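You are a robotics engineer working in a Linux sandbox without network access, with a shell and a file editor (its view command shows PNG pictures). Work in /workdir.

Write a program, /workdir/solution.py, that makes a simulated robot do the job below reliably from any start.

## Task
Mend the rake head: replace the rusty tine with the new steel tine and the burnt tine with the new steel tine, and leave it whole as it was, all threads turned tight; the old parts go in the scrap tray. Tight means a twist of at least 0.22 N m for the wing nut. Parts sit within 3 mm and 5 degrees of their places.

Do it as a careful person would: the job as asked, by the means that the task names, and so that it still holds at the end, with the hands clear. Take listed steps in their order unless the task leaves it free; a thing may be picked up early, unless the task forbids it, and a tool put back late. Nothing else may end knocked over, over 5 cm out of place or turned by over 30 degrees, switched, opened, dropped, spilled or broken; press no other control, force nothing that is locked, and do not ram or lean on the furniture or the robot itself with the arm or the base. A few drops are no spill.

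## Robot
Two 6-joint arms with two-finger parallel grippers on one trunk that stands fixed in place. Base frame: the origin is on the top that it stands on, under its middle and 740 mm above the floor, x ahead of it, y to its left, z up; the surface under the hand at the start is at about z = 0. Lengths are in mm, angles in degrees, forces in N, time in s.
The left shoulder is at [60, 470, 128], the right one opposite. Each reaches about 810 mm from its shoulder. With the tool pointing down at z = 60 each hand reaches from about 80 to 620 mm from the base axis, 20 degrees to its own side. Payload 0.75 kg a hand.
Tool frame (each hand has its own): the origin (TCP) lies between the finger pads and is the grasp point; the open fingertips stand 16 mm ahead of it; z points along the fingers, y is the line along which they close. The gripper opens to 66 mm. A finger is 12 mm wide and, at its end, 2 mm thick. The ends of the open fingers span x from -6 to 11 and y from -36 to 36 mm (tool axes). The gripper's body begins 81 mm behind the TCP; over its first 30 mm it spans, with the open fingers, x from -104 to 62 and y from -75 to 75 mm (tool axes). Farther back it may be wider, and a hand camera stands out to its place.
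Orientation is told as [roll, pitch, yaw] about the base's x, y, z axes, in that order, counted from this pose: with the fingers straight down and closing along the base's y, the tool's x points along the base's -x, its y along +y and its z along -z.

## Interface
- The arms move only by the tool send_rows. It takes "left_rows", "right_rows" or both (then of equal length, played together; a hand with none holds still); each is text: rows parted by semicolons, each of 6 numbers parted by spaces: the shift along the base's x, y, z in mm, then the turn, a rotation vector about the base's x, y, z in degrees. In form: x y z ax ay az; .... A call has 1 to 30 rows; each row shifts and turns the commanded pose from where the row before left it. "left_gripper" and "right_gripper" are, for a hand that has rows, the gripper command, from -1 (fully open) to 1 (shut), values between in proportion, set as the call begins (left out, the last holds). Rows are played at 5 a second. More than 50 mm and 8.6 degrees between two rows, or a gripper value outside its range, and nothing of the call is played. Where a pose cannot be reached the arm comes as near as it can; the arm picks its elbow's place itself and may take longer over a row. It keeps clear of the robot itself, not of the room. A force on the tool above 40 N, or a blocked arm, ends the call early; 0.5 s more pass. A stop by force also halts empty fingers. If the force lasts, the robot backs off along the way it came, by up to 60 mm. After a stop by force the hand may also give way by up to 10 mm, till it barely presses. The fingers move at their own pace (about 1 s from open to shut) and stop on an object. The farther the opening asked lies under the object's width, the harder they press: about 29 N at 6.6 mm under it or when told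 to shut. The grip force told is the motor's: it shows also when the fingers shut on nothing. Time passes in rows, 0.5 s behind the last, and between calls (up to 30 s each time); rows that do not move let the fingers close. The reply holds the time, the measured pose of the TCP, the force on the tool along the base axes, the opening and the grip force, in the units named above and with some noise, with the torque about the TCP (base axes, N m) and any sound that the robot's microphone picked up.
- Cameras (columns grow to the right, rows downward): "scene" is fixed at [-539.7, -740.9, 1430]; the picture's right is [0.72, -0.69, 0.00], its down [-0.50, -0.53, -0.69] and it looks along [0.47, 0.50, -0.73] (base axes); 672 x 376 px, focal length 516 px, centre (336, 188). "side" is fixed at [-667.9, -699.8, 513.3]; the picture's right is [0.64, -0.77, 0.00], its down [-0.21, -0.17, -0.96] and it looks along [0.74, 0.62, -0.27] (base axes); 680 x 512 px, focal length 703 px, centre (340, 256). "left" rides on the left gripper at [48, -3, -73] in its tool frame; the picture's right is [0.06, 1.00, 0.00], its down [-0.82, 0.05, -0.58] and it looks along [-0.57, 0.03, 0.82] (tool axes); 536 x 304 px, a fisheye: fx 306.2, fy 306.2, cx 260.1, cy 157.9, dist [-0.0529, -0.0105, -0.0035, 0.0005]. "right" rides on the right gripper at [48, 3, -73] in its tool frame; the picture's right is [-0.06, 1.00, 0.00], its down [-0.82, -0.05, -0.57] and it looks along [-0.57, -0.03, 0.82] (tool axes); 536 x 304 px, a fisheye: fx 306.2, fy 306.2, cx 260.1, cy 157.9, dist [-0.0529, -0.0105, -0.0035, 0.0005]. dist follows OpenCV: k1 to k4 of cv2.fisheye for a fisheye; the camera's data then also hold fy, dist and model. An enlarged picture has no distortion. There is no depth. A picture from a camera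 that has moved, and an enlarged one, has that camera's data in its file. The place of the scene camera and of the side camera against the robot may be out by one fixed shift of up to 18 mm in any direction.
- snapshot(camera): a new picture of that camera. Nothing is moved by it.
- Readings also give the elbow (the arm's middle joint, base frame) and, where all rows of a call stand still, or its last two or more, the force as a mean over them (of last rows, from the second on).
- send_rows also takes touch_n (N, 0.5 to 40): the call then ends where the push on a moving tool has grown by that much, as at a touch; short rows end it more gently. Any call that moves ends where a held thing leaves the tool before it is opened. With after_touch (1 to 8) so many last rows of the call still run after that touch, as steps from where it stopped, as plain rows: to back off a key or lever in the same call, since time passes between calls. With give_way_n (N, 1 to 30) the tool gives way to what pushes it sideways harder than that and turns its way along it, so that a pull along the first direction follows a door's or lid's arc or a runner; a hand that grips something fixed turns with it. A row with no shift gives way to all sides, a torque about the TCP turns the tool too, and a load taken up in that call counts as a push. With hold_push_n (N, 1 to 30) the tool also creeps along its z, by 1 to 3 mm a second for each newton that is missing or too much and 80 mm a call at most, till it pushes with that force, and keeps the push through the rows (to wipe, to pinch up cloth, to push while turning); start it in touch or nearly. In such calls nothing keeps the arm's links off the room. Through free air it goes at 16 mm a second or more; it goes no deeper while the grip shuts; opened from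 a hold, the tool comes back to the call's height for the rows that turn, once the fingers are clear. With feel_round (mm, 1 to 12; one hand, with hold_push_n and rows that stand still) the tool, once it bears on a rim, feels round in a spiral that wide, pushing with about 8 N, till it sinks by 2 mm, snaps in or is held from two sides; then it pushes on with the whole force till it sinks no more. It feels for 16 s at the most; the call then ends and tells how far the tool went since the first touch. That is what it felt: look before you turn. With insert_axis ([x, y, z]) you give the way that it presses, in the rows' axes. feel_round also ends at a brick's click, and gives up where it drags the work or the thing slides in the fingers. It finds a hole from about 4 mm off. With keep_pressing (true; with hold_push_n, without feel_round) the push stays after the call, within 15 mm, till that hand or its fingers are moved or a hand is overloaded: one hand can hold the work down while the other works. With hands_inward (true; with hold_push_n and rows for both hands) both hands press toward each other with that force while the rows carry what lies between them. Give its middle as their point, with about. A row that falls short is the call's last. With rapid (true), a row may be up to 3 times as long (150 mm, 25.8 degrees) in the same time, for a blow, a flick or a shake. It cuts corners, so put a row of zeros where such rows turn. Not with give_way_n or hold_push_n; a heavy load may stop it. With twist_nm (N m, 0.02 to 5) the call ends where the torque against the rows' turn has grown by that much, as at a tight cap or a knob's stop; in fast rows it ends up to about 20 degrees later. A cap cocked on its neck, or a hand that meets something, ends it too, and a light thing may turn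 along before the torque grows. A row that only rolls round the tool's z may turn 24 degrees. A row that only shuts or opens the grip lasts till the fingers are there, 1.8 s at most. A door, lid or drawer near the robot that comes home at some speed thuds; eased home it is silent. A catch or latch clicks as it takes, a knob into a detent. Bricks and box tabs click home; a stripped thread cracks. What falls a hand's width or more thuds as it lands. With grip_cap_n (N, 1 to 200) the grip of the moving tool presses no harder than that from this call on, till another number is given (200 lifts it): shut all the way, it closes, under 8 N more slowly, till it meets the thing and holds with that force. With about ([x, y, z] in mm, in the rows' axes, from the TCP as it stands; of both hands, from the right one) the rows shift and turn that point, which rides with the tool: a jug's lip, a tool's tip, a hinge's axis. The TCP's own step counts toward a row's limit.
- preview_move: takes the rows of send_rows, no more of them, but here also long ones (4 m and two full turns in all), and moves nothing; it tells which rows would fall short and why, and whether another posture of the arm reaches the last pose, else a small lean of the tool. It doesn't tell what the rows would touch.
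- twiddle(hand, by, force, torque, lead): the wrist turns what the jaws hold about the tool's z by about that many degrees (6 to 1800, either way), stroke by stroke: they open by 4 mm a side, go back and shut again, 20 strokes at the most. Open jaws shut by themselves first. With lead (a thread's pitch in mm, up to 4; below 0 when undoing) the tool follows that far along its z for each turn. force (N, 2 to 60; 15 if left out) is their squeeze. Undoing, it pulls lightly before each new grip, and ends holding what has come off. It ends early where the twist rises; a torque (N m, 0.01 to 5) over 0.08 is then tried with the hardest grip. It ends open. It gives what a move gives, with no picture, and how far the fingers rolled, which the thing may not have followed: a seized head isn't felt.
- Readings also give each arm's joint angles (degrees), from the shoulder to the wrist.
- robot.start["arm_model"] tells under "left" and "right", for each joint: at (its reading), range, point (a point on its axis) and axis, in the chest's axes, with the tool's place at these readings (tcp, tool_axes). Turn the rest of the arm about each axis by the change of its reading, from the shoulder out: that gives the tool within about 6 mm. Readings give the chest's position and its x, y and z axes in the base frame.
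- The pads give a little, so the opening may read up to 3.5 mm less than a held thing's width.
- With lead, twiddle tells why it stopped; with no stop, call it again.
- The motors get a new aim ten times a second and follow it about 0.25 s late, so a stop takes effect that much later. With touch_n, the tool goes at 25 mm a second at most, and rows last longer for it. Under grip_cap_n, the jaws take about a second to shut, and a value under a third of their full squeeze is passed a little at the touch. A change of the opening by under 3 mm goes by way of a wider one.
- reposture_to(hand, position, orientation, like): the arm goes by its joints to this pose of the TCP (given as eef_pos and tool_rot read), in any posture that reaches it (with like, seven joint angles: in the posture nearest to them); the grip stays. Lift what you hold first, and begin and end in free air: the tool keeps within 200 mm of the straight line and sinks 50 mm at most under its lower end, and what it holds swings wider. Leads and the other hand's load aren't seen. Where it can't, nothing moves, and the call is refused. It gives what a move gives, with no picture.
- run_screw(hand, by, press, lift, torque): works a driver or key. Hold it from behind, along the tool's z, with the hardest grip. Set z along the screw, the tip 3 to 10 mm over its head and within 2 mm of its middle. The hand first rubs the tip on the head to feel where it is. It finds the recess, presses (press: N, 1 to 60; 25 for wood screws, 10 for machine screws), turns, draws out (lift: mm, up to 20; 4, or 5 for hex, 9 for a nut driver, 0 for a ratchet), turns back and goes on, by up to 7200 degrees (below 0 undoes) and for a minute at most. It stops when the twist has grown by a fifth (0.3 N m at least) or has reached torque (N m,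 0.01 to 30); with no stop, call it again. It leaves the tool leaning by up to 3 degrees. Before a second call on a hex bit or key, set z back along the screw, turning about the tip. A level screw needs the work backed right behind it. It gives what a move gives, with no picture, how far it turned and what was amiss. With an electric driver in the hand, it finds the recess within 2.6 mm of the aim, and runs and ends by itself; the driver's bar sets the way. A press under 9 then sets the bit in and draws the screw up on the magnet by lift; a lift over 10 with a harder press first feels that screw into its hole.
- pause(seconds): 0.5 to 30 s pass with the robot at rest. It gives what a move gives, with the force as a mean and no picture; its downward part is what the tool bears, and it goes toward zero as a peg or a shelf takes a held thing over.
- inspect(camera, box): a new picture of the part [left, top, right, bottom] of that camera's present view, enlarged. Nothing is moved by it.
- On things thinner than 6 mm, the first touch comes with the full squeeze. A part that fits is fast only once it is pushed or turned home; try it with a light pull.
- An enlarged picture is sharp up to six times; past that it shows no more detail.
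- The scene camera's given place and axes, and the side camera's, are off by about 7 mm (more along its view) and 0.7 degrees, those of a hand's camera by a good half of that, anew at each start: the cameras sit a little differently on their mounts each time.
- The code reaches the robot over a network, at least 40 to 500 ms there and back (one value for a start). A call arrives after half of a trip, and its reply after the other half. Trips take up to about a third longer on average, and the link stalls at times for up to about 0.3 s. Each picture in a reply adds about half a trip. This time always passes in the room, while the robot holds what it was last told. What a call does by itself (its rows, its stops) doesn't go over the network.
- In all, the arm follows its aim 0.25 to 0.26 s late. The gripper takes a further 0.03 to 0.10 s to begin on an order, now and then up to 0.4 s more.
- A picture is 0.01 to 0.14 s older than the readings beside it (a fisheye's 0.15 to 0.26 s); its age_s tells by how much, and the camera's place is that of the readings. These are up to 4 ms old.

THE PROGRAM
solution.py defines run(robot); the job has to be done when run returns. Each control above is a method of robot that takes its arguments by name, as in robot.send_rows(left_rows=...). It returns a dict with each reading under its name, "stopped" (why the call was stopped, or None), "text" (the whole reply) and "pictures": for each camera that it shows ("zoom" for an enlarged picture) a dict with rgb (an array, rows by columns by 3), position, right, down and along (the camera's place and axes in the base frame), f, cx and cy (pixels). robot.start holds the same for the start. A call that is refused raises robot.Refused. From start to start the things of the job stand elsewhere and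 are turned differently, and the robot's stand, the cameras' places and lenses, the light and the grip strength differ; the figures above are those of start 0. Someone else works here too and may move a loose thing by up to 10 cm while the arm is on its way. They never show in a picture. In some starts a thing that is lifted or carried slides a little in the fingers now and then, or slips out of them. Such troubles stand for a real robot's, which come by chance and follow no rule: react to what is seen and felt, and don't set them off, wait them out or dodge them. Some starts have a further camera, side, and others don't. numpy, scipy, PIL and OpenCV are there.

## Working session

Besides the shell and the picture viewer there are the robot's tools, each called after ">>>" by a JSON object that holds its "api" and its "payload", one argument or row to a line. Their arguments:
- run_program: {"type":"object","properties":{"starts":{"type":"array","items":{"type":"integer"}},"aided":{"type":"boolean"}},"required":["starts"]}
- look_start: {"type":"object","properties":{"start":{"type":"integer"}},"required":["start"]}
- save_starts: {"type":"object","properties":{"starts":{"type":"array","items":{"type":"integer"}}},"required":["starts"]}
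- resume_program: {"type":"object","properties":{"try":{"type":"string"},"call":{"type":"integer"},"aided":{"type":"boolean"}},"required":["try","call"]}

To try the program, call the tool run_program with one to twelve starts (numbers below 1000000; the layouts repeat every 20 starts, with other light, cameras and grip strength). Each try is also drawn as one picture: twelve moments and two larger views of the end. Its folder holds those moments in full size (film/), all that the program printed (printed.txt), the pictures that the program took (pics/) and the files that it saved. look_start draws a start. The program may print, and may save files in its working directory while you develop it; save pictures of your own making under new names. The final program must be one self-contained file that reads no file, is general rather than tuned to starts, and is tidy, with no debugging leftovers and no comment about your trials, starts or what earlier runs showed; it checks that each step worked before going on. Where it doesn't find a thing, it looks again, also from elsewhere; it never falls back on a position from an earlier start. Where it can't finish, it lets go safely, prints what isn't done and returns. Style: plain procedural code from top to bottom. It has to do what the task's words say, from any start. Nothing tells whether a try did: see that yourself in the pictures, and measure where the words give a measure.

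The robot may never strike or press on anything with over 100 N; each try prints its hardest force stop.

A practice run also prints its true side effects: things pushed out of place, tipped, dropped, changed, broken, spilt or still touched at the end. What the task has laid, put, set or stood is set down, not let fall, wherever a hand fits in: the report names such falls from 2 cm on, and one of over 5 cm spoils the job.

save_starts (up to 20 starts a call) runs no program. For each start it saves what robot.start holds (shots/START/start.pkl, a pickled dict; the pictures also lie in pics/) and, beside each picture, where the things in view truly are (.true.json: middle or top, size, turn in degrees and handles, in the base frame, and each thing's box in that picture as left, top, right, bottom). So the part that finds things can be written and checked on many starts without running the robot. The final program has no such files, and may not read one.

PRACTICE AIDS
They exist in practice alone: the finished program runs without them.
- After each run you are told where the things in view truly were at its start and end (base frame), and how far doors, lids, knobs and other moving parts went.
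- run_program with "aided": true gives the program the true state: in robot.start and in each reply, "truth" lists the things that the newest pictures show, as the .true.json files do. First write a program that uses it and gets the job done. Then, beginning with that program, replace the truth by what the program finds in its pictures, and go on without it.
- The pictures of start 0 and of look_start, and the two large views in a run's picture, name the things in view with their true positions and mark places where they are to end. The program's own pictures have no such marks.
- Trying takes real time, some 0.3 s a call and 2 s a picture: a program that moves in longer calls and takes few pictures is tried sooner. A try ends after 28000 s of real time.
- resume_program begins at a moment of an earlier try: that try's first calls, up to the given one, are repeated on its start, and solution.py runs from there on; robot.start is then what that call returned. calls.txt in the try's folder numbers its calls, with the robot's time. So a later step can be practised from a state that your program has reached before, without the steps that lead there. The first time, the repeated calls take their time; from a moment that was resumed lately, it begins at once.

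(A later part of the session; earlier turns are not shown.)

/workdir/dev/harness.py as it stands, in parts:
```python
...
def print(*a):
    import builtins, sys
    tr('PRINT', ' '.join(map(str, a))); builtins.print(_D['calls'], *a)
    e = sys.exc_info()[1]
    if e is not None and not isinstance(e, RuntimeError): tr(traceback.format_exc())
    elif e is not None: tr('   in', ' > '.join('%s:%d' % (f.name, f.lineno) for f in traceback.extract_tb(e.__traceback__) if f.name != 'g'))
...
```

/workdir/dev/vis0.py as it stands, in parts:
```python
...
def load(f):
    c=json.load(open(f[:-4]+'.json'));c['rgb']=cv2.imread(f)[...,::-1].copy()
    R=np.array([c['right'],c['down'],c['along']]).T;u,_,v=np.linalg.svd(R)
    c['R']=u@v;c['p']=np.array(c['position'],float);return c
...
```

View /workdir/pics/a.png

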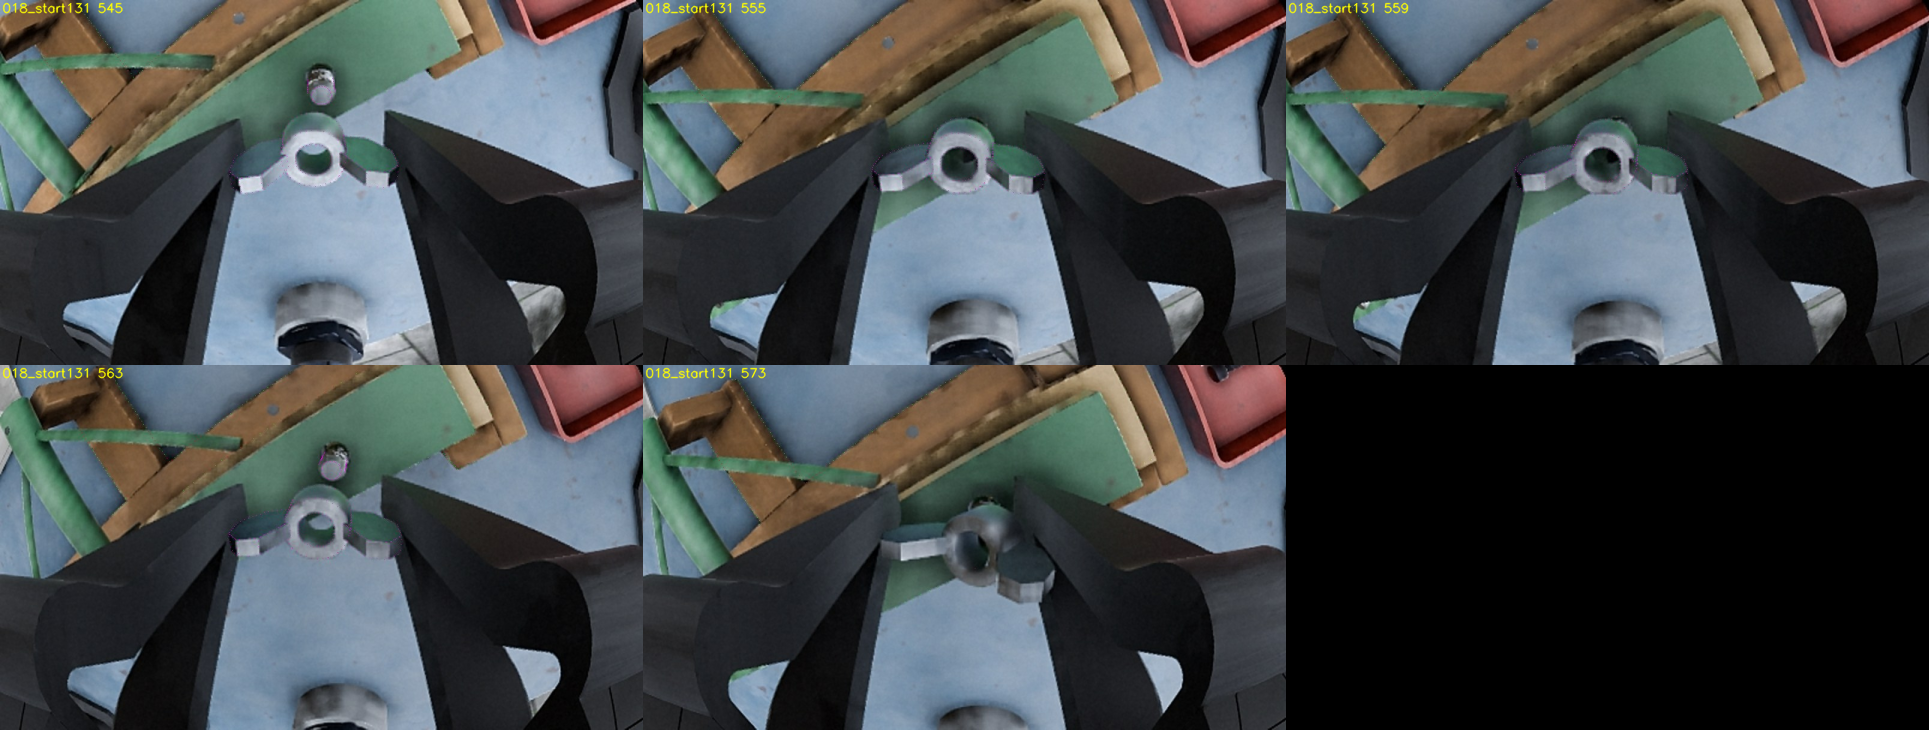

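```bash
cd /workdir; for r in runs/017_* runs/018_*; do echo "## $r"; awk '/slip_nut_over/{on=1;print "--",$0} /grip 54|PRINT/{if(on)print; on=0} on&&(/= off/||/felt/||/held/)' $r/trace.txt | cut -c1-120 | awk '/^--/{c=0} {c++; if(c==1||c>5)print}' | sed 's/  */ /g'; done | head -230
```

```text
## runs/017_start100
-- 429 slip_nut_over right [nut,-160] -160
 437 = off [ 0.28 -0.02 0.14 -0.05 -0.41 0.02] F[ 3.6 7.5 -0.1] Tz-0.05 w38.1
 438 = off [-0.55 0.87 4.15 0.24 -0.11 0.03] F[ 2.8 4.5 11.8] Tz-0.06 w38.1
 439 = off [-0.13 0.66 7.03 0.67 -0.36 0.05] F[ 1.9 2.4 13.5] Tz-0.03 w37.8
 440 = off [ 0.54 2.25 -0.04 0.38 -0.07 0.07] F[-3.1 -2.6 5.7] Tz-0.11 w36.0
 440 felt True
 441 held [-1.88 0.13 16.52] [-0.51 -1.7 -0.6 ] pitch -1.7
 443 grip 54 <313.3 -55.6 156.8 y149.3 t1.3> F[0.4 0. 1.3] Tz0.00 w54.2
-- 697 slip_nut_over left [nut,0] 0
 707 = off [-0.53 0.41 0.44 -0.3 -0.96 0.03] F[ 2.3 -1.9 -1.3] Tz0.09 w38.1
 708 = off [-1.44 -0.91 2.12 -0.08 -0.23 -0.14] F[-2.5 1.9 2.1] Tz0.00 w38.1
 709 = off [-2.76 -2.05 4.57 -0.69 -0.07 -0.07] F[-0.3 -4.2 10. ] Tz0.08 w38.1
 710 = off [ 0.27 -0.32 2.02 -0.39 -0.08 -0.1 ] F[-0.7 -0.8 9.2] Tz0.03 w37.8
 710 felt True
 711 held [ 0.4 0.05 18.04] [ 0.41 -0.79 0.12] pitch -0.8
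 713 grip 54 <312.1 103.3 158.9 y28.9 t0.9> F[-0.3 1. -1.4] Tz-0.01 w53.9
-- 802 slip_nut_over left [nut,160] 160
 812 = off [-0.48 -0.08 -1.43 -0.19 0.62 -0.64] F[-2. 1.9 0.4] Tz-0.08 w38.1
 813 = off [ 0.78 0.85 -0.13 0.25 -0.27 0.1 ] F[ 3.3 -3.8 4.7] Tz-0.08 w38.1
 814 = off [-0.16 0.09 1.3 -0.02 -0.25 0.42] F[ 1.7 -0.5 3.7] Tz0.06 w38.1
 814 felt True
 815 held [-1.25 -0.05 22.07] [ 0.25 -1.56 -0.36] pitch -1.6
 817 grip 54 <307.5 263.3 165.2 y45.7 t0.3> F[ 4.8 -4.2 1.1] Tz-0.03 w54.2
## runs/017_start104
-- 476 slip_nut_over right [nut,-160] -160
 486 = off [-0.07 0.01 -0.28 0.47 -0.15 0.02] F[ 0.6 1.7 -2. ] Tz-0.02 w36.3
 487 = off [ 1.74 0.35 3.1 0.42 -0.56 -0.12] F[2.7 0.8 4.8] Tz0.04 w36.3
 488 = off [ 1.74 0.46 6.12 0.48 -0.62 -0.07] F[-1.2 -2.8 9.6] Tz-0.08 w36.3
 489 = off [ 1.77 1.06 6.28 0.67 -0.58 -0.21] F[5.4 4.5 6.2] Tz0.02 w36.3
 490 = off [ 1.4 0.84 5.99 0.52 -0.2 -0.24] F[4.6 5.4 5.4] Tz0.03 w36.3
 491 = off [-0.05 -1.2 0. -0.52 0.22 -0.04] F[4.1 3.7 1.8] Tz0.15 w36.3
 491 felt True
 492 held [ 0.7 0.03 16.12] [ 0.23 0.32 -0.51] pitch 0.3
 494 grip 54 <315.8 -160.6 157.0 y134.9 t0.3> F[-0.5 -0.3 -0.2] Tz-0.02 w54.4
-- 561 slip_nut_over left [nut,0] 0
 573 = off [ 0.57 0.42 0.94 -0.36 -0.61 -0.14] F[-5.5 10.2 -3.4] Tz-0.05 w38.0
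 574 = off [ 0.01 -0.09 2.82 -0.15 -0.23 -0.38] F[ 1.4 -2.1 3.5] Tz-0.09 w38.0
 575 = off [ 0.26 0.62 1.7 0.04 0.13 -0.13] F[ 3.5 -8.1 2.2] Tz-0.09 w38.0
 575 felt True
 576 held [-0.25 0.14 19.48] [-0.42 0.93 -0.83] pitch 0.9
 578 grip 54 <316.6 -0.3 158.9 y30.4 t0.3> F[-2.5 7.1 -2.6] Tz-0.01 w54.2
-- 670 slip_nut_over left [nut,160] 160
 680 = off [ 0.14 0.3 1.34 -0.02 -0.25 0.16] F[ 4.1 -5.7 0.3] Tz0.00 w38.2
 681 = off [ 0.49 -1.3 0.99 -0.28 -0.19 0.15] F[ 0.4 -1.5 4.9] Tz0.06 w38.2
 682 = off [ 0.14 -1.16 4.59 -0.51 0.01 0.31] F[ 0.4 -0.7 11.7] Tz0.06 w38.0
 683 = off [-0.66 -0.23 0.8 -0.01 0.34 0.17] F[ 1.2 -1.5 10.9] Tz0.09 w38.0
 683 felt True
 684 held [-0.63 -0. 18.91] [ 0.32 0.79 -0.29] pitch 0.8
 686 grip 54 <317.1 158.8 159.6 y43.6 t0.4> F[ 0. -1. -0.6] Tz-0.01 w54.2
## runs/017_start107
-- 432 slip_nut_over right [nut,-160] -160
 443 = off [ 1. 1.15 0.75 0.49 -0.63 -0.05] F[ 7.1 12.4 4. ] Tz-0.07 w38.2
 444 = off [ 0.4 0.89 3.24 0.64 -0.47 -0.08] F[2.9 6.9 2.1] Tz-0.02 w38.2
 445 = off [ 0.18 0.91 9.11 1.22 -0.41 0.23] F[-1.5 -2.6 7.1] Tz-0.09 w38.2
 446 = off [ 1.25 -0.66 4.37 0.31 -0.62 -0.27] F[ 7.2 12.5 4.1] Tz0.02 w38.2
 446 felt True
 447 held [ 2.29 0.08 20.37] [-0.37 3.85 0.17] pitch 3.8
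 449 grip 54 <306.1 -10.8 162.5 y149.5 t0.6> F[-0.4 -2.1 -2.1] Tz-0.07 w54.0
-- 711 slip_nut_over left [nut,0] 0
 721 = off [ 0.07 0.24 0.52 -0.04 -0.04 -0.03] F[ 2.4 -2.3 -0.2] Tz-0.09 w38.2
 722 = off [ 0.6 -0.62 0.2 0.03 -0.12 -0.03] F[-0.4 0.3 2.5] Tz-0.07 w38.2
 723 = off [ 0.25 0.65 -1.37 0.32 0.02 0.28] F[0.8 0.7 5.8] Tz-0.12 w38.2
 723 felt True
 724 held [-0.51 0.23 20.24] [-0.73 1.02 -0.04] pitch 1.0
 726 grip 54 <309.0 148.8 160.3 y45.3 t0.7> F[-1.9 3.5 -0.5] Tz-0.06 w54.0
-- 809 slip_nut_over left [nut,160] 160
 819 = off [-0.38 -0.37 -1.76 -0.13 0.43 -0.15] F[-0.6 1.1 0.5] Tz-0.11 w38.2
 820 = off [ 1.18 -0.02 1.95 0.02 -0.2 0.26] F[ 2.2 -1. 3.1] Tz-0.11 w38.2
 821 = off [0.18 0.28 1.83 0.29 0.11 0.17] F[0.5 0. 5.7] Tz0.07 w38.2
 822 = off [-0.62 0.2 0.61 0.07 0.34 0.13] F[ 1.8 -0.6 3.4] Tz0.08 w38.2
 822 felt True
 823 held [-0.78 0.14 19.68] [-0.2 -0.25 0.12] pitch -0.3
 825 grip 54 <308.5 309.8 161.5 y60.2 t0.2> F[-4.2 3.1 -2.5] Tz-0.02 w54.0
## runs/017_start114
-- 419 slip_nut_over right [nut,-160] -160
 429 = off [-0.33 -0.19 -0.2 0.42 0.17 0.01] F[ 2.5 4.6 -0.5] Tz-0.09 w38.1
 430 = off [ 0.77 0.37 4.44 0.53 -0.1 -0.12] F[3.1 8.6 8.5] Tz0.00 w38.1
 431 = off [ 1.01 0.43 8.59 1.04 -0.61 -0.01] F[-2.1 -5.2 6.8] Tz0.05 w38.1
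 432 = off [ 0.69 0.13 9.23 0.91 -0.34 -0.17] F[3. 2.1 4.1] Tz0.05 w38.1
 433 = off [ 0.81 0.24 9.38 0.82 -0.28 -0.18] F[3.7 8.4 9.6] Tz0.03 w38.1
 434 = off [ 1.58 1.17 9.39 0.96 -0.46 -0.27] F[5.2 9.1 7. ] Tz0.11 w38.1
 435 = off [-0.81 -1.94 2.64 -0.39 0. -0.2 ] F[2.1 2.9 2.4] Tz0.12 w38.1
 435 felt True
 436 held [-1.36 -0.06 18.91] [ 0.37 -1.45 0.73] pitch -1.4
 438 grip 54 <261.7 -9.1 161.8 y150.2 t1.7> F[ -4.4 -10.6 -3.4] Tz-0.01 w54.1
-- 796 slip_nut_over left [nut,0] 0
 802 = off [ 0.21 -0.24 -0.62 -0.35 0.73 0.58] F[ 3.3 -2.8 0.6] Tz-0.04 w38.2
 803 = off [-0.47 0.57 0.27 -0.13 0.29 0.23] F[ 1.6 -1.1 3. ] Tz-0.05 w38.2
 804 = off [-0.61 0.04 0.47 0.15 -0.24 -0.26] F[ 0.8 -0.3 5.2] Tz-0.04 w38.2
 804 felt True
 805 held [-0.94 0.06 21.59] [ 0.13 0.78 -0.46] pitch 0.8
 807 grip 54 <260.3 146.9 160.7 y29.5 t0.4> F[ 3.1 -5.9 1.2] Tz0.00 w54.2
-- 910 slip_nut_over left [nut,160] 160
 920 = off [-0.77 0.15 0.65 -0.54 -0.18 0.12] F[ 1. -2. 0.6] Tz0.07 w38.1
 921 = off [-0.43 0.66 1.55 -0.19 -0.19 0.05] F[1.8 0.3 3. ] Tz-0.14 w38.1
 922 = off [-0.29 -0.72 -0.57 0.07 0.27 -0.06] F[-0.7 1. 3.3] Tz-0.07 w38.1
 923 = off [-0.82 -0.27 -0.04 0.04 0.32 0.02] F[-0.1 -1.5 8.9] Tz-0.11 w38.1
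 923 felt True
 924 held [ 0.85 0.48 19.55] [-1.81 1.53 0.12] pitch 1.5
 926 grip 54 <263.3 309.0 159.9 y45.0 t1.6> F[ 0.3 -2.4 1.4] Tz0.10 w54.1
## runs/018_start120
-- 469 slip_nut_over right [nut,-160] -160
 476 = off [ 0.37 -0.18 0.49 -0.06 -0.16 -0.01] F[4.2 7.8 1. ] Tz0.07 w38.1
 477 = off [ 0.42 0.07 1.6 0.03 0.04 -0.27] F[0.7 1.7 3.4] Tz0.07 w38.1
 478 = off [ 1.04 -0.32 3.41 0.19 -0.28 -0.28] F[ 3.9 6. 10.9] Tz-0.08 w38.1
 478 felt True
 479 held [ 0.47 0.36 19.37] [ -0.88 2.52 179.89] pitch -0.6
 481 grip 54 <311.7 -54.0 159.6 y149.7 t1.4> F[3.1 4. 3. ] Tz0.02 w54.0
-- 575 slip_nut_over left [nut,0] 0
 580 = off [ 0.35 0.15 -0.14 -0.07 0.19 0.05] F[ 0.9 -1.8 2.7] Tz-0.07 w38.4
 581 = off [ 0.53 -0.04 1.19 -0.05 0.19 0.1 ] F[ 1.3 -0.7 3.4] Tz-0.05 w38.4
 582 = off [-0.36 -0.15 0.6 0.01 0.09 0.25] F[ 3.2 -1.7 7.5] Tz-0.10 w38.4
 582 felt True
 583 held [ 0.16 -0.08 22.13] [0.46 1.26 0.35] pitch 1.3
 585 grip 54 <309.4 103.1 162.4 y29.8 t1.0> F[ 0.4 -0.1 0.5] Tz0.09 w54.4
-- 663 slip_nut_over left [nut,160] 160
 669 = off [ 0.32 -0.1 -0.89 -0.06 -0.07 0.1 ] F[ 5.8 -3.8 1.8] Tz-0.01 w38.2
 670 = off [-0.89 0.25 -0.69 0.03 0.29 -0.09] F[-0.2 0.7 1.7] Tz0.06 w38.2
 671 = off [ 0. -0.62 1.18 -0.21 -0.03 -0.07] F[0.8 0.4 3.7] Tz-0.06 w38.2
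 671 felt True
 672 held [ 0.73 -0.19 20.68] [ 0.65 0.55 -0.3 ] pitch 0.5
 674 grip 54 <307.4 266.0 165.0 y45.2 t0.4> F[-0.4 1.8 0. ] Tz-0.07 w54.1
## runs/018_start124
-- 464 slip_nut_over right [nut,-160] -160
 470 = off [ 0.22 -0.2 0.25 0.12 -0.16 0.08] F[ 2.3 4.8 -1.4] Tz-0.10 w38.1
 471 = off [ 0.79 0.59 2.32 0.32 -0.11 0.08] F[1.6 0.9 2.3] Tz0.04 w38.1
 472 = off [ 0.46 0.69 -0.2 0.27 -0.29 0.22] F[-0.2 -1.8 0.6] Tz0.07 w38.1
 472 felt True
 473 held [-1.21 0.03 20.51] [ 0.21 0.01 -0.29] pitch 0.0
 475 grip 54 <314.5 -162.4 162.2 y134.5 t0.2> F[-1.6 -2.6 -1.6] Tz0.00 w54.2
-- 557 slip_nut_over right [nut,0] 0
 570 = off [ 0.32 0.26 -0.69 0.16 -0.41 0.28] F[-3.5 -7.4 -2.8] Tz0.02 w38.1
 571 = off [ 0.15 1.51 0.83 0.24 -0.25 0.38] F[ 5.5 11.5 0.9] Tz0.06 w38.1
 571 felt True
 572 held [-0.6 -0.14 19.49] [ 0.42 -0.17 -0.09] pitch -0.2
 574 grip 54 <314.4 -0.9 160.7 y150.1 t0.3> F[3.2 5.3 2.2] Tz-0.01 w53.9
-- 668 slip_nut_over left [nut,160] 160
 676 = off [ 0.09 -0.15 -0.96 -0.53 0.04 0.43] F[ 5.4 -5.4 0.6] Tz-0.07 w38.1
 677 = off [ 1.17 -0.05 2.08 -0.17 -0.11 0.38] F[0.6 0.3 3.2] Tz0.07 w38.1
 678 = off [ 0.58 0.26 0.67 0.18 0.08 -0.06] F[ 1.2 -1. 9.5] Tz0.15 w38.1
 678 felt True
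 679 held [ 0.39 0.43 21.18] [-1.25 1.76 -0.64] pitch 1.8
 681 grip 54 <315.0 155.8 162.1 y45.1 t1.2> F[ 1.8 -1.7 -0.3] Tz-0.05 w54.2
## runs/018_start127
-- 476 slip_nut_over right [nut,-160] -160
 486 = off [ 0.05 0.03 -0.04 0.14 -0.05 0.1 ] F[-1.9 -3.4 0.6] Tz0.04 w38.4
 487 = off [-0.36 1.02 3.72 0.39 0.04 0.14] F[ 7.6 13.7 5.6] Tz0.07 w38.4
 488 = off [-0.94 0.64 5.61 0.62 -0.2 -0.22] F[0.1 2.6 0.4] Tz0.03 w38.4
 488 felt True
 489 held [-1.5 -0.11 22.77] [0.75 0.08 0.34] pitch 0.1
 491 grip 54 <307.7 -12.9 169.0 y149.7 t0.2> F[-2.2 -3. -0.4] Tz0.08 w54.3
-- 586 slip_nut_over left [nut,0] 0
 595 = off [ 0.04 -0.28 0.42 -0.45 -0.21 -0.16] F[ 4.7 -7.2 1.1] Tz0.12 w38.1
 596 = off [-0.58 0.94 0.78 -0.23 -0.12 -0.14] F[-0.5 1.1 2.5] Tz-0.03 w38.1
 597 = off [ 0.13 0.25 -0.96 0.16 0.12 0.17] F[-0.9 1.1 3.7] Tz-0.01 w38.1
 597 felt True
 598 held [ 1.53 0.05 21.18] [ 0.24 1.3 -0.48] pitch 1.3
 600 grip 54 <310.6 149.6 160.9 y44.9 t1.3> F[ 2.8 -5. 1.4] Tz0.01 w54.0
-- 677 slip_nut_over left [nut,160] 160
 684 = off [ 0.11 0.23 -0.76 -0.67 0.43 -0.18] F[ 0.4 -0.3 0.6] Tz-0.09 w38.1
 685 = off [ 1.45 1.38 1.92 -0.25 -0.03 -0.06] F[ 1.9 -0.2 2.5] Tz-0.09 w38.1
 686 = off [-0.18 0.1 -0.61 0.12 -0.21 0.25] F[ 0.5 -1. 1.6] Tz-0.05 w38.1
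 687 = off [ 0.32 -0.39 1.59 0.22 -0.03 0.25] F[ 1.5 -2.5 6.8] Tz-0.02 w38.1
 687 felt True
 688 held [-0.47 -0.1 19.92] [ 0.46 0.18 -0.55] pitch 0.2
 690 grip 54 <308.4 309.6 160.6 y59.6 t0.9> F[ 1.8 -1.2 -0.7] Tz-0.01 w54.0
## runs/018_start131
-- 540 slip_nut_over right [nut,-160] -160
 550 = off [ 0.39 0.07 -1.27 0.43 0.23 -0.07] F[ 3.3 5.5 -0.6] Tz-0.04 w38.1
 551 = off [ 2.61 -0.15 2.02 0.26 -0.32 0.01] F[-0.1 0.2 2.6] Tz0.09 w38.1
 552 = off [ 2.72 -0.02 5.1 0.4 -0.4 -0.29] F[ 2.5 0.8 13.1] Tz0.12 w38.1
 553 = off [ 2.09 0.04 2.58 0.68 -0.27 -0.2 ] F[5.2 5.4 5.3] Tz0.10 w36.7
 554 = off [ 2.14 0.34 5.14 0.83 -0.36 -0.4 ] F[ 2.1 1.1 12.4] Tz0.05 w36.7
 554 felt True
 555 held [-1.59 1.24 16.83] [-4.3 -5.46 1.8 ] pitch -5.5
 557 held [-1.79 1.72 16.24] [-6.38 -6.95 0.55] pitch -7.0
 559 held [-1.73 1.76 16.13] [-6.27 -7.06 0.54] pitch -7.1
 561 = off [-0.81 -0.77 -2.88 -0.18 0.13 0.09] F[ 0.7 0. -4. ] Tz0.04 w36.4
 562 = off [ 1.11 -0.02 0.24 0.27 0.26 0. ] F[3.7 6.3 0.8] Tz0.03 w36.4
 563 held [-1.96 1.63 16.54] [-5.93 -7.04 1.1 ] pitch -7.1
 568 = off [ 0.17 -0.3 0.86 0.23 -0.3 0.03] F[2.3 5.2 2.2] Tz0.01 w36.4
 569 = off [ 0.12 0.48 2.64 0.37 -0.21 0.03] F[0. 0.3 3.9] Tz0.10 w36.4
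 570 = off [ 0.1 0.36 2.86 0.41 -0.16 -0.05] F[-1.3 -1.2 7.7] Tz0.02 w36.4
 571 = off [ 1.19 0.92 3.77 0.69 -0.47 -0. ] F[-1.2 -3.2 10.8] Tz0.05 w36.1
 572 = off [ 1.35 2.05 -0.81 0.04 -0.03 0.05] F[1.7 1.4 4.9] Tz0.06 w30.8
 572 felt True
 573 PRINT trouble: a wing nut does not show in the jaws
-- 573 in attempt:2106 > put_nut_on:1590 > slip_nut_over:1539 > see_held_nut:1375 > require:972
-- 736 slip_nut_over right [nut,-160] -160
 746 = off [-0.28 0.66 0.37 0.92 -0.08 -0.03] F[2.7 4.5 0.6] Tz-0.02 w38.4
 747 = off [ 1.09 0.31 4.58 0.47 -0.56 -0.1 ] F[1.2 0.4 2.6] Tz0.13 w38.4
 748 = off [ 0.67 1.28 1.45 0.04 -0.08 -0.02] F[4.4 4.4 1.1] Tz0.14 w38.4
 749 = off [ 0.47 1.13 4.76 0.65 -0.41 -0.03] F[2.5 5.3 6.1] Tz-0.08 w38.4
 750 = off [ 0.41 1.26 5.55 0.78 -0.37 -0.13] F[ 1.7 -0.2 3.1] Tz0.08 w38.4
 751 = off [ 0.48 0.94 5.87 0.52 -0.39 -0.07] F[ 0.2 -0.9 4.5] Tz0.08 w38.4
 752 = off [ 0.64 1.55 5.79 0.8 -0.27 -0.16] F[4.7 5.6 5.4] Tz0.07 w38.4
 753 = off [-0.78 -0.34 1.02 -0.32 0.36 0.09] F[3.3 3.4 2.1] Tz0.10 w38.4
 753 felt True
 754 held [-0.74 -0.05 22.01] [ 0.12 0.15 -179.17] pitch -0.1
 756 grip 54 <261.5 -158.8 164.2 y150.2 t0.3> F[-2.4 -2.8 -2.4] Tz0.06 w54.3
-- 846 slip_nut_over left [nut,0] 0
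 857 = off [ 0.45 1.06 -0.56 0.68 -0.22 0.15] F[-4.5 9.7 -3.6] Tz-0.03 w38.1
 858 = off [ 0.58 -0.97 3.46 -0.08 -0.04 0.13] F[ 3.7 -8.8 8.6] Tz0.09 w38.1
 859 = off [ 0.41 -0.02 3.86 -0.08 -0.05 0.2 ] F[ 3.2 -6.3 6.3] Tz0.10 w38.1
 859 felt True
 860 held [-1.14 0.01 20.16] [ 0.2 -0. -0.27] pitch -0.0
 862 grip 54 <262.3 -0.5 160.5 y29.7 t1.4> F[-1.5 3. -1.5] Tz0.02 w54.0
-- 948 slip_nut_over left [nut,160] 160
 957 = off [-0.02 -0.2 -0.15 -0.31 0.33 -0.15] F[ 2.9 -5.5 0.4] Tz-0.07 w38.1
 958 = off [ 0.8 0.52 3.21 -0.07 -0.1 0.4 ] F[ 1.4 -0.2 2.8] Tz-0.11 w38.1
 959 = off [-1.07 0.09 -0.05 -0.13 -0.1 -0.35] F[ 0. -1.4 3.8] Tz0.08 w38.1
 960 = off [-0.26 -0.19 3.14 -0.17 -0.12 -0.14] F[ 0.8 -1.6 12.2] Tz-0.18 w38.1
 960 felt True
 961 held [ 0.18 0.27 20.84] [-1.07 0.01 -0.07] pitch 0.0
 963 grip 54 <263.8 161.3 162.8 y29.1 t1.4> F[-0.4 -0.4 -1.3] Tz-0.03 w54.3
```

```bash
cd /workdir/dev; cat > t40.py <<'E'
import pickle,sys,numpy as np
np.set_printoptions(suppress=True,linewidth=200,precision=2,floatmode='fixed',sign=' ')
L=pickle.load(open(f'/workdir/runs/{sys.argv[1]}/log.pkl','rb'));a,b=int(sys.argv[2]),int(sys.argv[3]);prev={}
J=[0,1,3,4,5,6]
for e in L:
    q={h:np.array(e['r'][h+'_joint angles'])[J] for h in ('left','right')}
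    if a<=e['n']<=b and 'follow' in e:
        for h,f in e['follow'].items():
            print(e['n'],h[0],'n%2d'%f['n'],'mv',q[h]-prev[h],'err',f['err'],'lag-sag',f['lag']-f['fric'][0],'band',f['fric'][1])
    prev=q
E
python3 t40.py 018_start131 540 572; python3 t40.py 018_start131 630 675
```

```text
Traceback (most recent call last):
  File "/workdir/dev/t40.py", line 6, in <module>
    q={h:np.array(e['r'][h+'_joint angles'])[J] for h in ('left','right')}
                  ~~~~~~^^^^^^^^^^^^^^^^^^^
KeyError: 'left_joint angles'
Traceback (most recent call last):
  File "/workdir/dev/t40.py", line 6, in <module>
    q={h:np.array(e['r'][h+'_joint angles'])[J] for h in ('left','right')}
                  ~~~~~~^^^^^^^^^^^^^^^^^^^
KeyError: 'left_joint angles'
```

```bash
cd /workdir/dev; sed -i "s/^    q={h/    if 'left_joint angles' not in e['r']: continue\n    q={h/" t40.py; python3 t40.py 018_start131 540 572; python3 t40.py 018_start131 630 675
```

```text
541 r n15 mv [-31.40   3.70 -30.90  -0.60  27.20 -90.70] err [ 0.04 -0.32  0.62  0.32 -0.28 -0.40] lag-sag [-0.10  0.32 -0.20  0.17 -0.03 -0.51] band [ 0.11  0.51  0.25  0.15  0.06  0.27]
543 r n 2 mv [ 1.50  0.40  2.70  0.10 -3.70  1.80] err [ 0.52 -0.03  0.09  0.01  0.30  0.18] lag-sag [ 0.51  0.49  0.28  0.13  0.12  0.37] band [ 0.17  0.51  0.25  0.15  0.05  0.28]
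544 r n 1 mv [ 0.10  0.20  0.10  1.00  0.40 -1.10] err [-0.05 -0.20 -0.10 -0.08  0.20  0.50] lag-sag [ 0.25  0.36  0.22  0.04  0.13  0.11] band [ 0.18  0.50  0.25  0.15  0.05  0.25]
546 r n 1 mv [-1.90  0.00  0.50 -0.30 -0.50 -1.50] err [ 0.12 -0.02  0.04  0.18 -0.34  0.33] lag-sag [-0.08 -0.45  0.40  0.06 -0.22 -0.00] band [ 0.16  0.49  0.25  0.12  0.07  0.24]
547 r n 1 mv [-0.20  0.00  0.10  0.50 -0.10  0.00] err [ 0.17 -0.01 -0.04 -0.18 -0.07  0.25] lag-sag [ 0.04 -0.47  0.32 -0.09 -0.14  0.42] band [ 0.14  0.49  0.26  0.11  0.07  0.26]
548 r n 1 mv [ 0.00  0.00  0.00  0.10  0.00  0.00] err [ 0.01  0.01 -0.02  0.12 -0.11 -0.06] lag-sag [ 0.04 -0.47  0.26  0.20 -0.18  0.33] band [ 0.14  0.49  0.25  0.11  0.07  0.26]
549 r n 1 mv [ 0.00 -0.10  0.20  0.00 -0.20  0.00] err [ 0.01 -0.01 -0.08  0.03 -0.05 -0.05] lag-sag [ 0.05 -0.48  0.19  0.21 -0.16 -0.29] band [ 0.14  0.49  0.25  0.12  0.07  0.26]
550 r n 1 mv [ 0.00  0.00  0.10  0.00 -0.40  0.00] err [-0.03  0.09 -0.22  0.09  0.38 -0.11] lag-sag [ 0.01 -0.41  0.08  0.29  0.09 -0.37] band [ 0.14  0.48  0.25  0.12  0.07  0.27]
551 r n 2 mv [ 0.00  0.30  0.50 -0.60 -0.80  0.10] err [ 0.28  0.08  0.29  0.12  0.02  0.26] lag-sag [ 0.42  0.45  0.52  0.06 -0.05  0.51] band [ 0.14  0.48  0.25  0.12  0.07  0.27]
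552 r n 3 mv [ 0.00 -0.10  0.20  0.00 -0.30  0.30] err [ 0.29  0.28  0.65  0.12 -0.37 -0.02] lag-sag [ 0.58  0.76  1.14  0.23 -0.42  0.48] band [ 0.14  0.48  0.25  0.12  0.07  0.27]
553 r n15 mv [ 0.00  0.00  0.50  0.30 -0.80 -0.20] err [ 0.34  0.34  0.07 -0.15  0.30  0.18] lag-sag [ 0.49 -0.09  0.31  0.02  0.23  0.44] band [ 0.14  0.48  0.25  0.12  0.07  0.27]
554 r n 2 mv [ 0.00 -0.10  0.20  0.00 -0.30  0.20] err [ 0.33  0.51  0.36 -0.16  0.02 -0.03] lag-sag [ 0.61  0.99  0.66 -0.27 -0.05  0.40] band [ 0.14  0.48  0.25  0.12  0.07  0.27]
561 r n 4 mv [ 0.10 -0.60 -2.30  0.00  3.10 -0.10] err [-0.03 -0.02 -0.53 -0.02  0.33  0.06] lag-sag [ 0.24 -0.46 -0.75  0.05  0.38 -0.06] band [ 0.14  0.48  0.25  0.12  0.07  0.27]
562 r n 2 mv [ 5.90 -3.60  5.80 -7.70 -7.60  7.60] err [ 0.37  0.00  0.07 -0.41  0.11  0.44] lag-sag [ 0.38 -0.45  0.28 -0.33  0.03  0.47] band [ 0.18  0.48  0.25  0.15  0.07  0.28]
564 r n 1 mv [-1.40  0.50  0.70 -0.50 -1.00 -1.70] err [-0.38 -0.16 -0.07  0.44  0.10 -0.44] lag-sag [-0.42  0.33  0.39  0.08 -0.03 -0.56] band [ 0.22  0.46  0.26  0.13  0.07  0.30]
565 r n 1 mv [-0.30  0.00  0.10  0.00  0.00  0.00] err [ 0.30  0.02 -0.11 -0.26  0.09  0.09] lag-sag [-0.15  0.36  0.28 -0.33  0.12  0.35] band [ 0.21  0.46  0.26  0.14  0.08  0.30]
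566 r n 1 mv [ 0.00 -0.10  0.00  0.20  0.00 -0.40] err [ 0.02 -0.21  0.01  0.16 -0.15  0.06] lag-sag [-0.13 -0.57  0.26  0.23 -0.18 -0.25] band [ 0.21  0.47  0.26  0.15  0.08  0.30]
567 r n 1 mv [ 0.00  0.00  0.00  0.50  0.00  0.00] err [-0.01 -0.03 -0.01 -0.27 -0.10  0.02] lag-sag [-0.14 -0.58  0.24 -0.03 -0.18 -0.23] band [ 0.21  0.47  0.26  0.14  0.08  0.30]
568 r n 1 mv [ 0.00 -0.50  0.10 -0.40 -0.20  0.00] err [ 0.03  0.15 -0.03  0.03  0.03  0.06] lag-sag [-0.10 -0.39  0.20 -0.03 -0.11 -0.18] band [ 0.21  0.47  0.26  0.13  0.09  0.30]
569 r n 2 mv [ 0.00  0.30  0.30  0.10 -0.60  0.10] err [-0.02  0.29  0.14  0.01 -0.00  0.01] lag-sag [-0.13  0.65  0.34  0.08 -0.12  0.28] band [ 0.21  0.47  0.26  0.13  0.09  0.30]
570 r n 2 mv [ 0.00  0.10  0.40  0.00 -0.50  0.20] err [ 0.02  0.32  0.15 -0.07 -0.04 -0.01] lag-sag [-0.11  0.96  0.49  0.00 -0.16  0.24] band [ 0.21  0.47  0.26  0.13  0.09  0.30]
571 r n 2 mv [-0.10  0.00  0.40 -0.20 -0.80  0.00] err [ 0.05  0.42  0.17  0.09  0.25 -0.00] lag-sag [-0.06  1.37  0.65  0.03  0.09  0.21] band [ 0.21  0.47  0.26  0.13  0.09  0.30]
572 r n 2 mv [ 0.00  1.00  0.00  0.10 -0.20  0.00] err [ 0.03 -0.45  0.37  0.01  0.13  0.06] lag-sag [ 0.21  0.50  0.88  0.11  0.04  0.27] band [ 0.21  0.47  0.26  0.13  0.09  0.30]
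630 r n 2 mv [ 1.00  1.20  2.50  1.80 -4.10  0.20] err [ 0.40 -0.33  0.38  0.02 -0.07  0.31] lag-sag [ 0.62  0.11  0.58  0.35 -0.13  0.56] band [ 0.34  0.27  0.24  0.27  0.11  0.52]
631 r n 1 mv [ 0.30  0.10  0.10  0.50  0.70  0.10] err [-0.25 -0.12 -0.12 -0.16  0.33 -0.06] lag-sag [ 0.36  0.11  0.34  0.24  0.22  0.46] band [ 0.34  0.27  0.24  0.27  0.13  0.51]
632 r n 4 mv [ 2.40  4.20  1.10  2.80 -5.90 -2.70] err [ 0.24 -0.48  0.51  0.05 -0.45  0.49] lag-sag [ 0.55 -0.01  0.68  0.39 -0.43 -0.12] band [ 0.35  0.27  0.23  0.30  0.16  0.47]
634 r n 1 mv [ 0.00  0.00  0.10  0.90  1.30 -0.40] err [-0.23  0.14 -0.31 -0.52  0.03 -0.14] lag-sag [ 0.35 -0.07  0.18 -0.14  0.07  0.38] band [ 0.35  0.23  0.23  0.27  0.15  0.46]
635 r n 1 mv [ 0.00  0.20  0.00 -0.40 -0.30 -1.10] err [ 0.01  0.06  0.03 -0.16 -0.63  0.59] lag-sag [ 0.37  0.23  0.20 -0.29 -0.58  0.08] band [ 0.35  0.23  0.23  0.28  0.19  0.41]
636 r n 1 mv [ 0.30 -0.10 -0.10 -0.40 -0.40  0.90] err [-0.32  0.07  0.04  0.24 -0.21 -0.06] lag-sag [ 0.10  0.08  0.21 -0.19 -0.35  0.38] band [ 0.34  0.18  0.23  0.27  0.20  0.41]
637 r n 1 mv [ 0.30 -0.10  0.00 -0.40 -0.10  0.80] err [-0.27  0.08 -0.02  0.04 -0.29 -0.14] lag-sag [-0.06  0.01  0.14 -0.26 -0.43  0.38] band [ 0.33  0.17  0.23  0.28  0.21  0.41]
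638 r n 1 mv [ 0.10 -0.10  0.20  0.10 -0.30  0.00] err [-0.08  0.04 -0.07 -0.40 -0.29  0.34] lag-sag [-0.14  0.10  0.07 -0.59 -0.62  0.63] band [ 0.33  0.16  0.23  0.30  0.22  0.42]
639 r n 1 mv [ 0.10  0.00  0.00 -0.20 -0.10  0.00] err [-0.08  0.05 -0.07 -0.42 -0.29  0.44] lag-sag [-0.21  0.15  0.01 -1.01 -0.74  1.12] band [ 0.33  0.16  0.23  0.30  0.22  0.42]
644 r n 6 mv [-0.40 -5.10 -2.30 -4.00  6.40  6.10] err [ 0.22 -0.55 -0.03  0.16  0.34 -0.18] lag-sag [ 0.22 -0.71 -0.46 -0.06  0.55  0.46] band [ 0.33  0.16  0.23  0.30  0.22  0.42]
647 r n 2 mv [-4.80 -0.10 -0.80  0.10  2.50 -3.90] err [ 0.47 -0.95  0.11  0.07 -0.12  0.16] lag-sag [-0.05 -0.56 -0.06  0.45  0.06 -0.39] band [ 0.27  0.20  0.19  0.30  0.20  0.41]
649 r n 2 mv [ 2.00  1.30  1.20  1.80 -4.40 -0.60] err [ 0.05  0.24  0.20  0.04  0.42 -0.34] lag-sag [ 0.20  0.34  0.37  0.31  0.14 -0.62] band [ 0.26  0.22  0.21  0.30  0.17  0.42]
650 r n 1 mv [ 0.10  0.20  0.20 -0.40  0.40 -0.50] err [-0.03 -0.12 -0.23  0.28  0.54  0.29] lag-sag [ 0.17  0.22  0.16  0.00  0.45 -0.37] band [ 0.26  0.22  0.21  0.27  0.20  0.42]
651 r n 4 mv [ 2.40  4.00  1.00  3.30 -5.50 -1.70] err [ 0.11  0.17  0.29  0.47 -0.05 -0.40] lag-sag [ 0.33  0.27  0.38  0.49 -0.08 -0.59] band [ 0.27  0.22  0.21  0.29  0.19  0.42]
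653 r n 1 mv [-0.20  0.50  0.10  0.80  0.90 -1.20] err [-0.09  0.33 -0.27 -0.34  0.19 -0.01] lag-sag [ 0.35  0.46  0.15  0.13  0.26 -0.40] band [ 0.27  0.23  0.21  0.28  0.20  0.42]
654 r n 1 mv [ 0.00  0.00  0.00 -0.10 -0.10 -0.60] err [-0.01 -0.02 -0.01 -0.20 -0.17  0.42] lag-sag [ 0.32  0.41  0.15 -0.40 -0.32 -0.10] band [ 0.27  0.24  0.21  0.30  0.21  0.42]
655 r n 1 mv [ 0.10 -0.10  0.00 -0.20 -0.10  0.20] err [-0.10  0.02  0.03  0.00 -0.14  0.20] lag-sag [ 0.20  0.36  0.17 -0.35 -0.34  0.49] band [ 0.27  0.24  0.21  0.30  0.21  0.43]
656 r n 1 mv [ 0.20  0.00 -0.10 -0.20 -0.10  0.40] err [-0.16  0.03  0.01  0.06 -0.12  0.11] lag-sag [ 0.09  0.35  0.17 -0.32 -0.35  0.58] band [ 0.26  0.24  0.21  0.30  0.22  0.44]
657 r n 1 mv [ 0.10 -0.10  0.00 -0.20 -0.10  0.30] err [-0.07  0.01  0.01 -0.08 -0.22  0.29] lag-sag [ 0.02  0.34  0.17 -0.38 -0.48  0.78] band [ 0.26  0.25  0.21  0.31  0.22  0.46]
658 r n 1 mv [ 0.10  0.00  0.00 -0.10 -0.10  0.30] err [-0.09  0.03 -0.00 -0.10 -0.17  0.09] lag-sag [-0.07  0.39  0.17 -0.48 -0.62  0.87] band [ 0.26  0.25  0.21  0.31  0.22  0.46]
663 r n 6 mv [ 0.00 -5.00 -1.90 -4.50  6.90  6.40] err [ 0.04 -0.51 -0.40  0.34 -0.19 -0.32] lag-sag [ 0.20 -0.76 -0.59 -0.17  0.16  0.33] band [ 0.26  0.25  0.21  0.31  0.22  0.46]
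666 r n 2 mv [-4.00 -0.90 -0.30 -1.10  3.60 -3.10] err [-0.21 -0.47 -0.26  0.48  0.12 -0.79] lag-sag [-0.35 -0.54 -0.37  0.06  0.31 -0.81] band [ 0.28  0.29  0.24  0.29  0.24  0.48]
668 r n 2 mv [ 0.90  1.70  1.20  2.30 -4.30 -1.30] err [ 0.43 -0.07  0.08  0.16  0.43  0.10] lag-sag [ 0.48  0.27  0.29  0.38  0.03 -0.42] band [ 0.31  0.29  0.24  0.30  0.21  0.48]
669 r n 1 mv [ 0.00  0.10  0.30  1.20  0.50 -0.80] err [-0.06 -0.16 -0.31 -0.52  0.54  0.23] lag-sag [ 0.39  0.25  0.09  0.02  0.40 -0.37] band [ 0.31  0.29  0.23  0.28  0.23  0.48]
670 r n 4 mv [ 2.80  3.60  1.70  3.00 -6.10 -2.00] err [ 0.10  0.28 -0.52 -0.70  0.47  0.59] lag-sag [ 0.45  0.63 -0.15 -0.15  0.05 -0.13] band [ 0.32  0.30  0.21  0.26  0.21  0.48]
672 r n 1 mv [ 0.00  0.20 -0.10  0.00  0.80 -0.50] err [-0.16  0.06 -0.16  0.36 -0.32 -0.71] lag-sag [ 0.35  0.04 -0.08  0.27  0.19 -0.73] band [ 0.32  0.25  0.20  0.20  0.20  0.47]
673 r n 1 mv [ 0.00  0.00  0.00  0.60 -0.60 -1.60] err [ 0.02 -0.02  0.03 -0.29 -0.32  1.00] lag-sag [ 0.37  0.12 -0.01  0.06 -0.45  0.01] band [ 0.33  0.25  0.20  0.19  0.22  0.47]
674 r n 1 mv [ 0.10  0.00 -0.10 -0.60 -0.10  2.00] err [-0.08 -0.02  0.07  0.11 -0.07 -0.76] lag-sag [ 0.29 -0.09  0.00 -0.13 -0.30 -0.06] band [ 0.32  0.25  0.20  0.18  0.22  0.41]
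```

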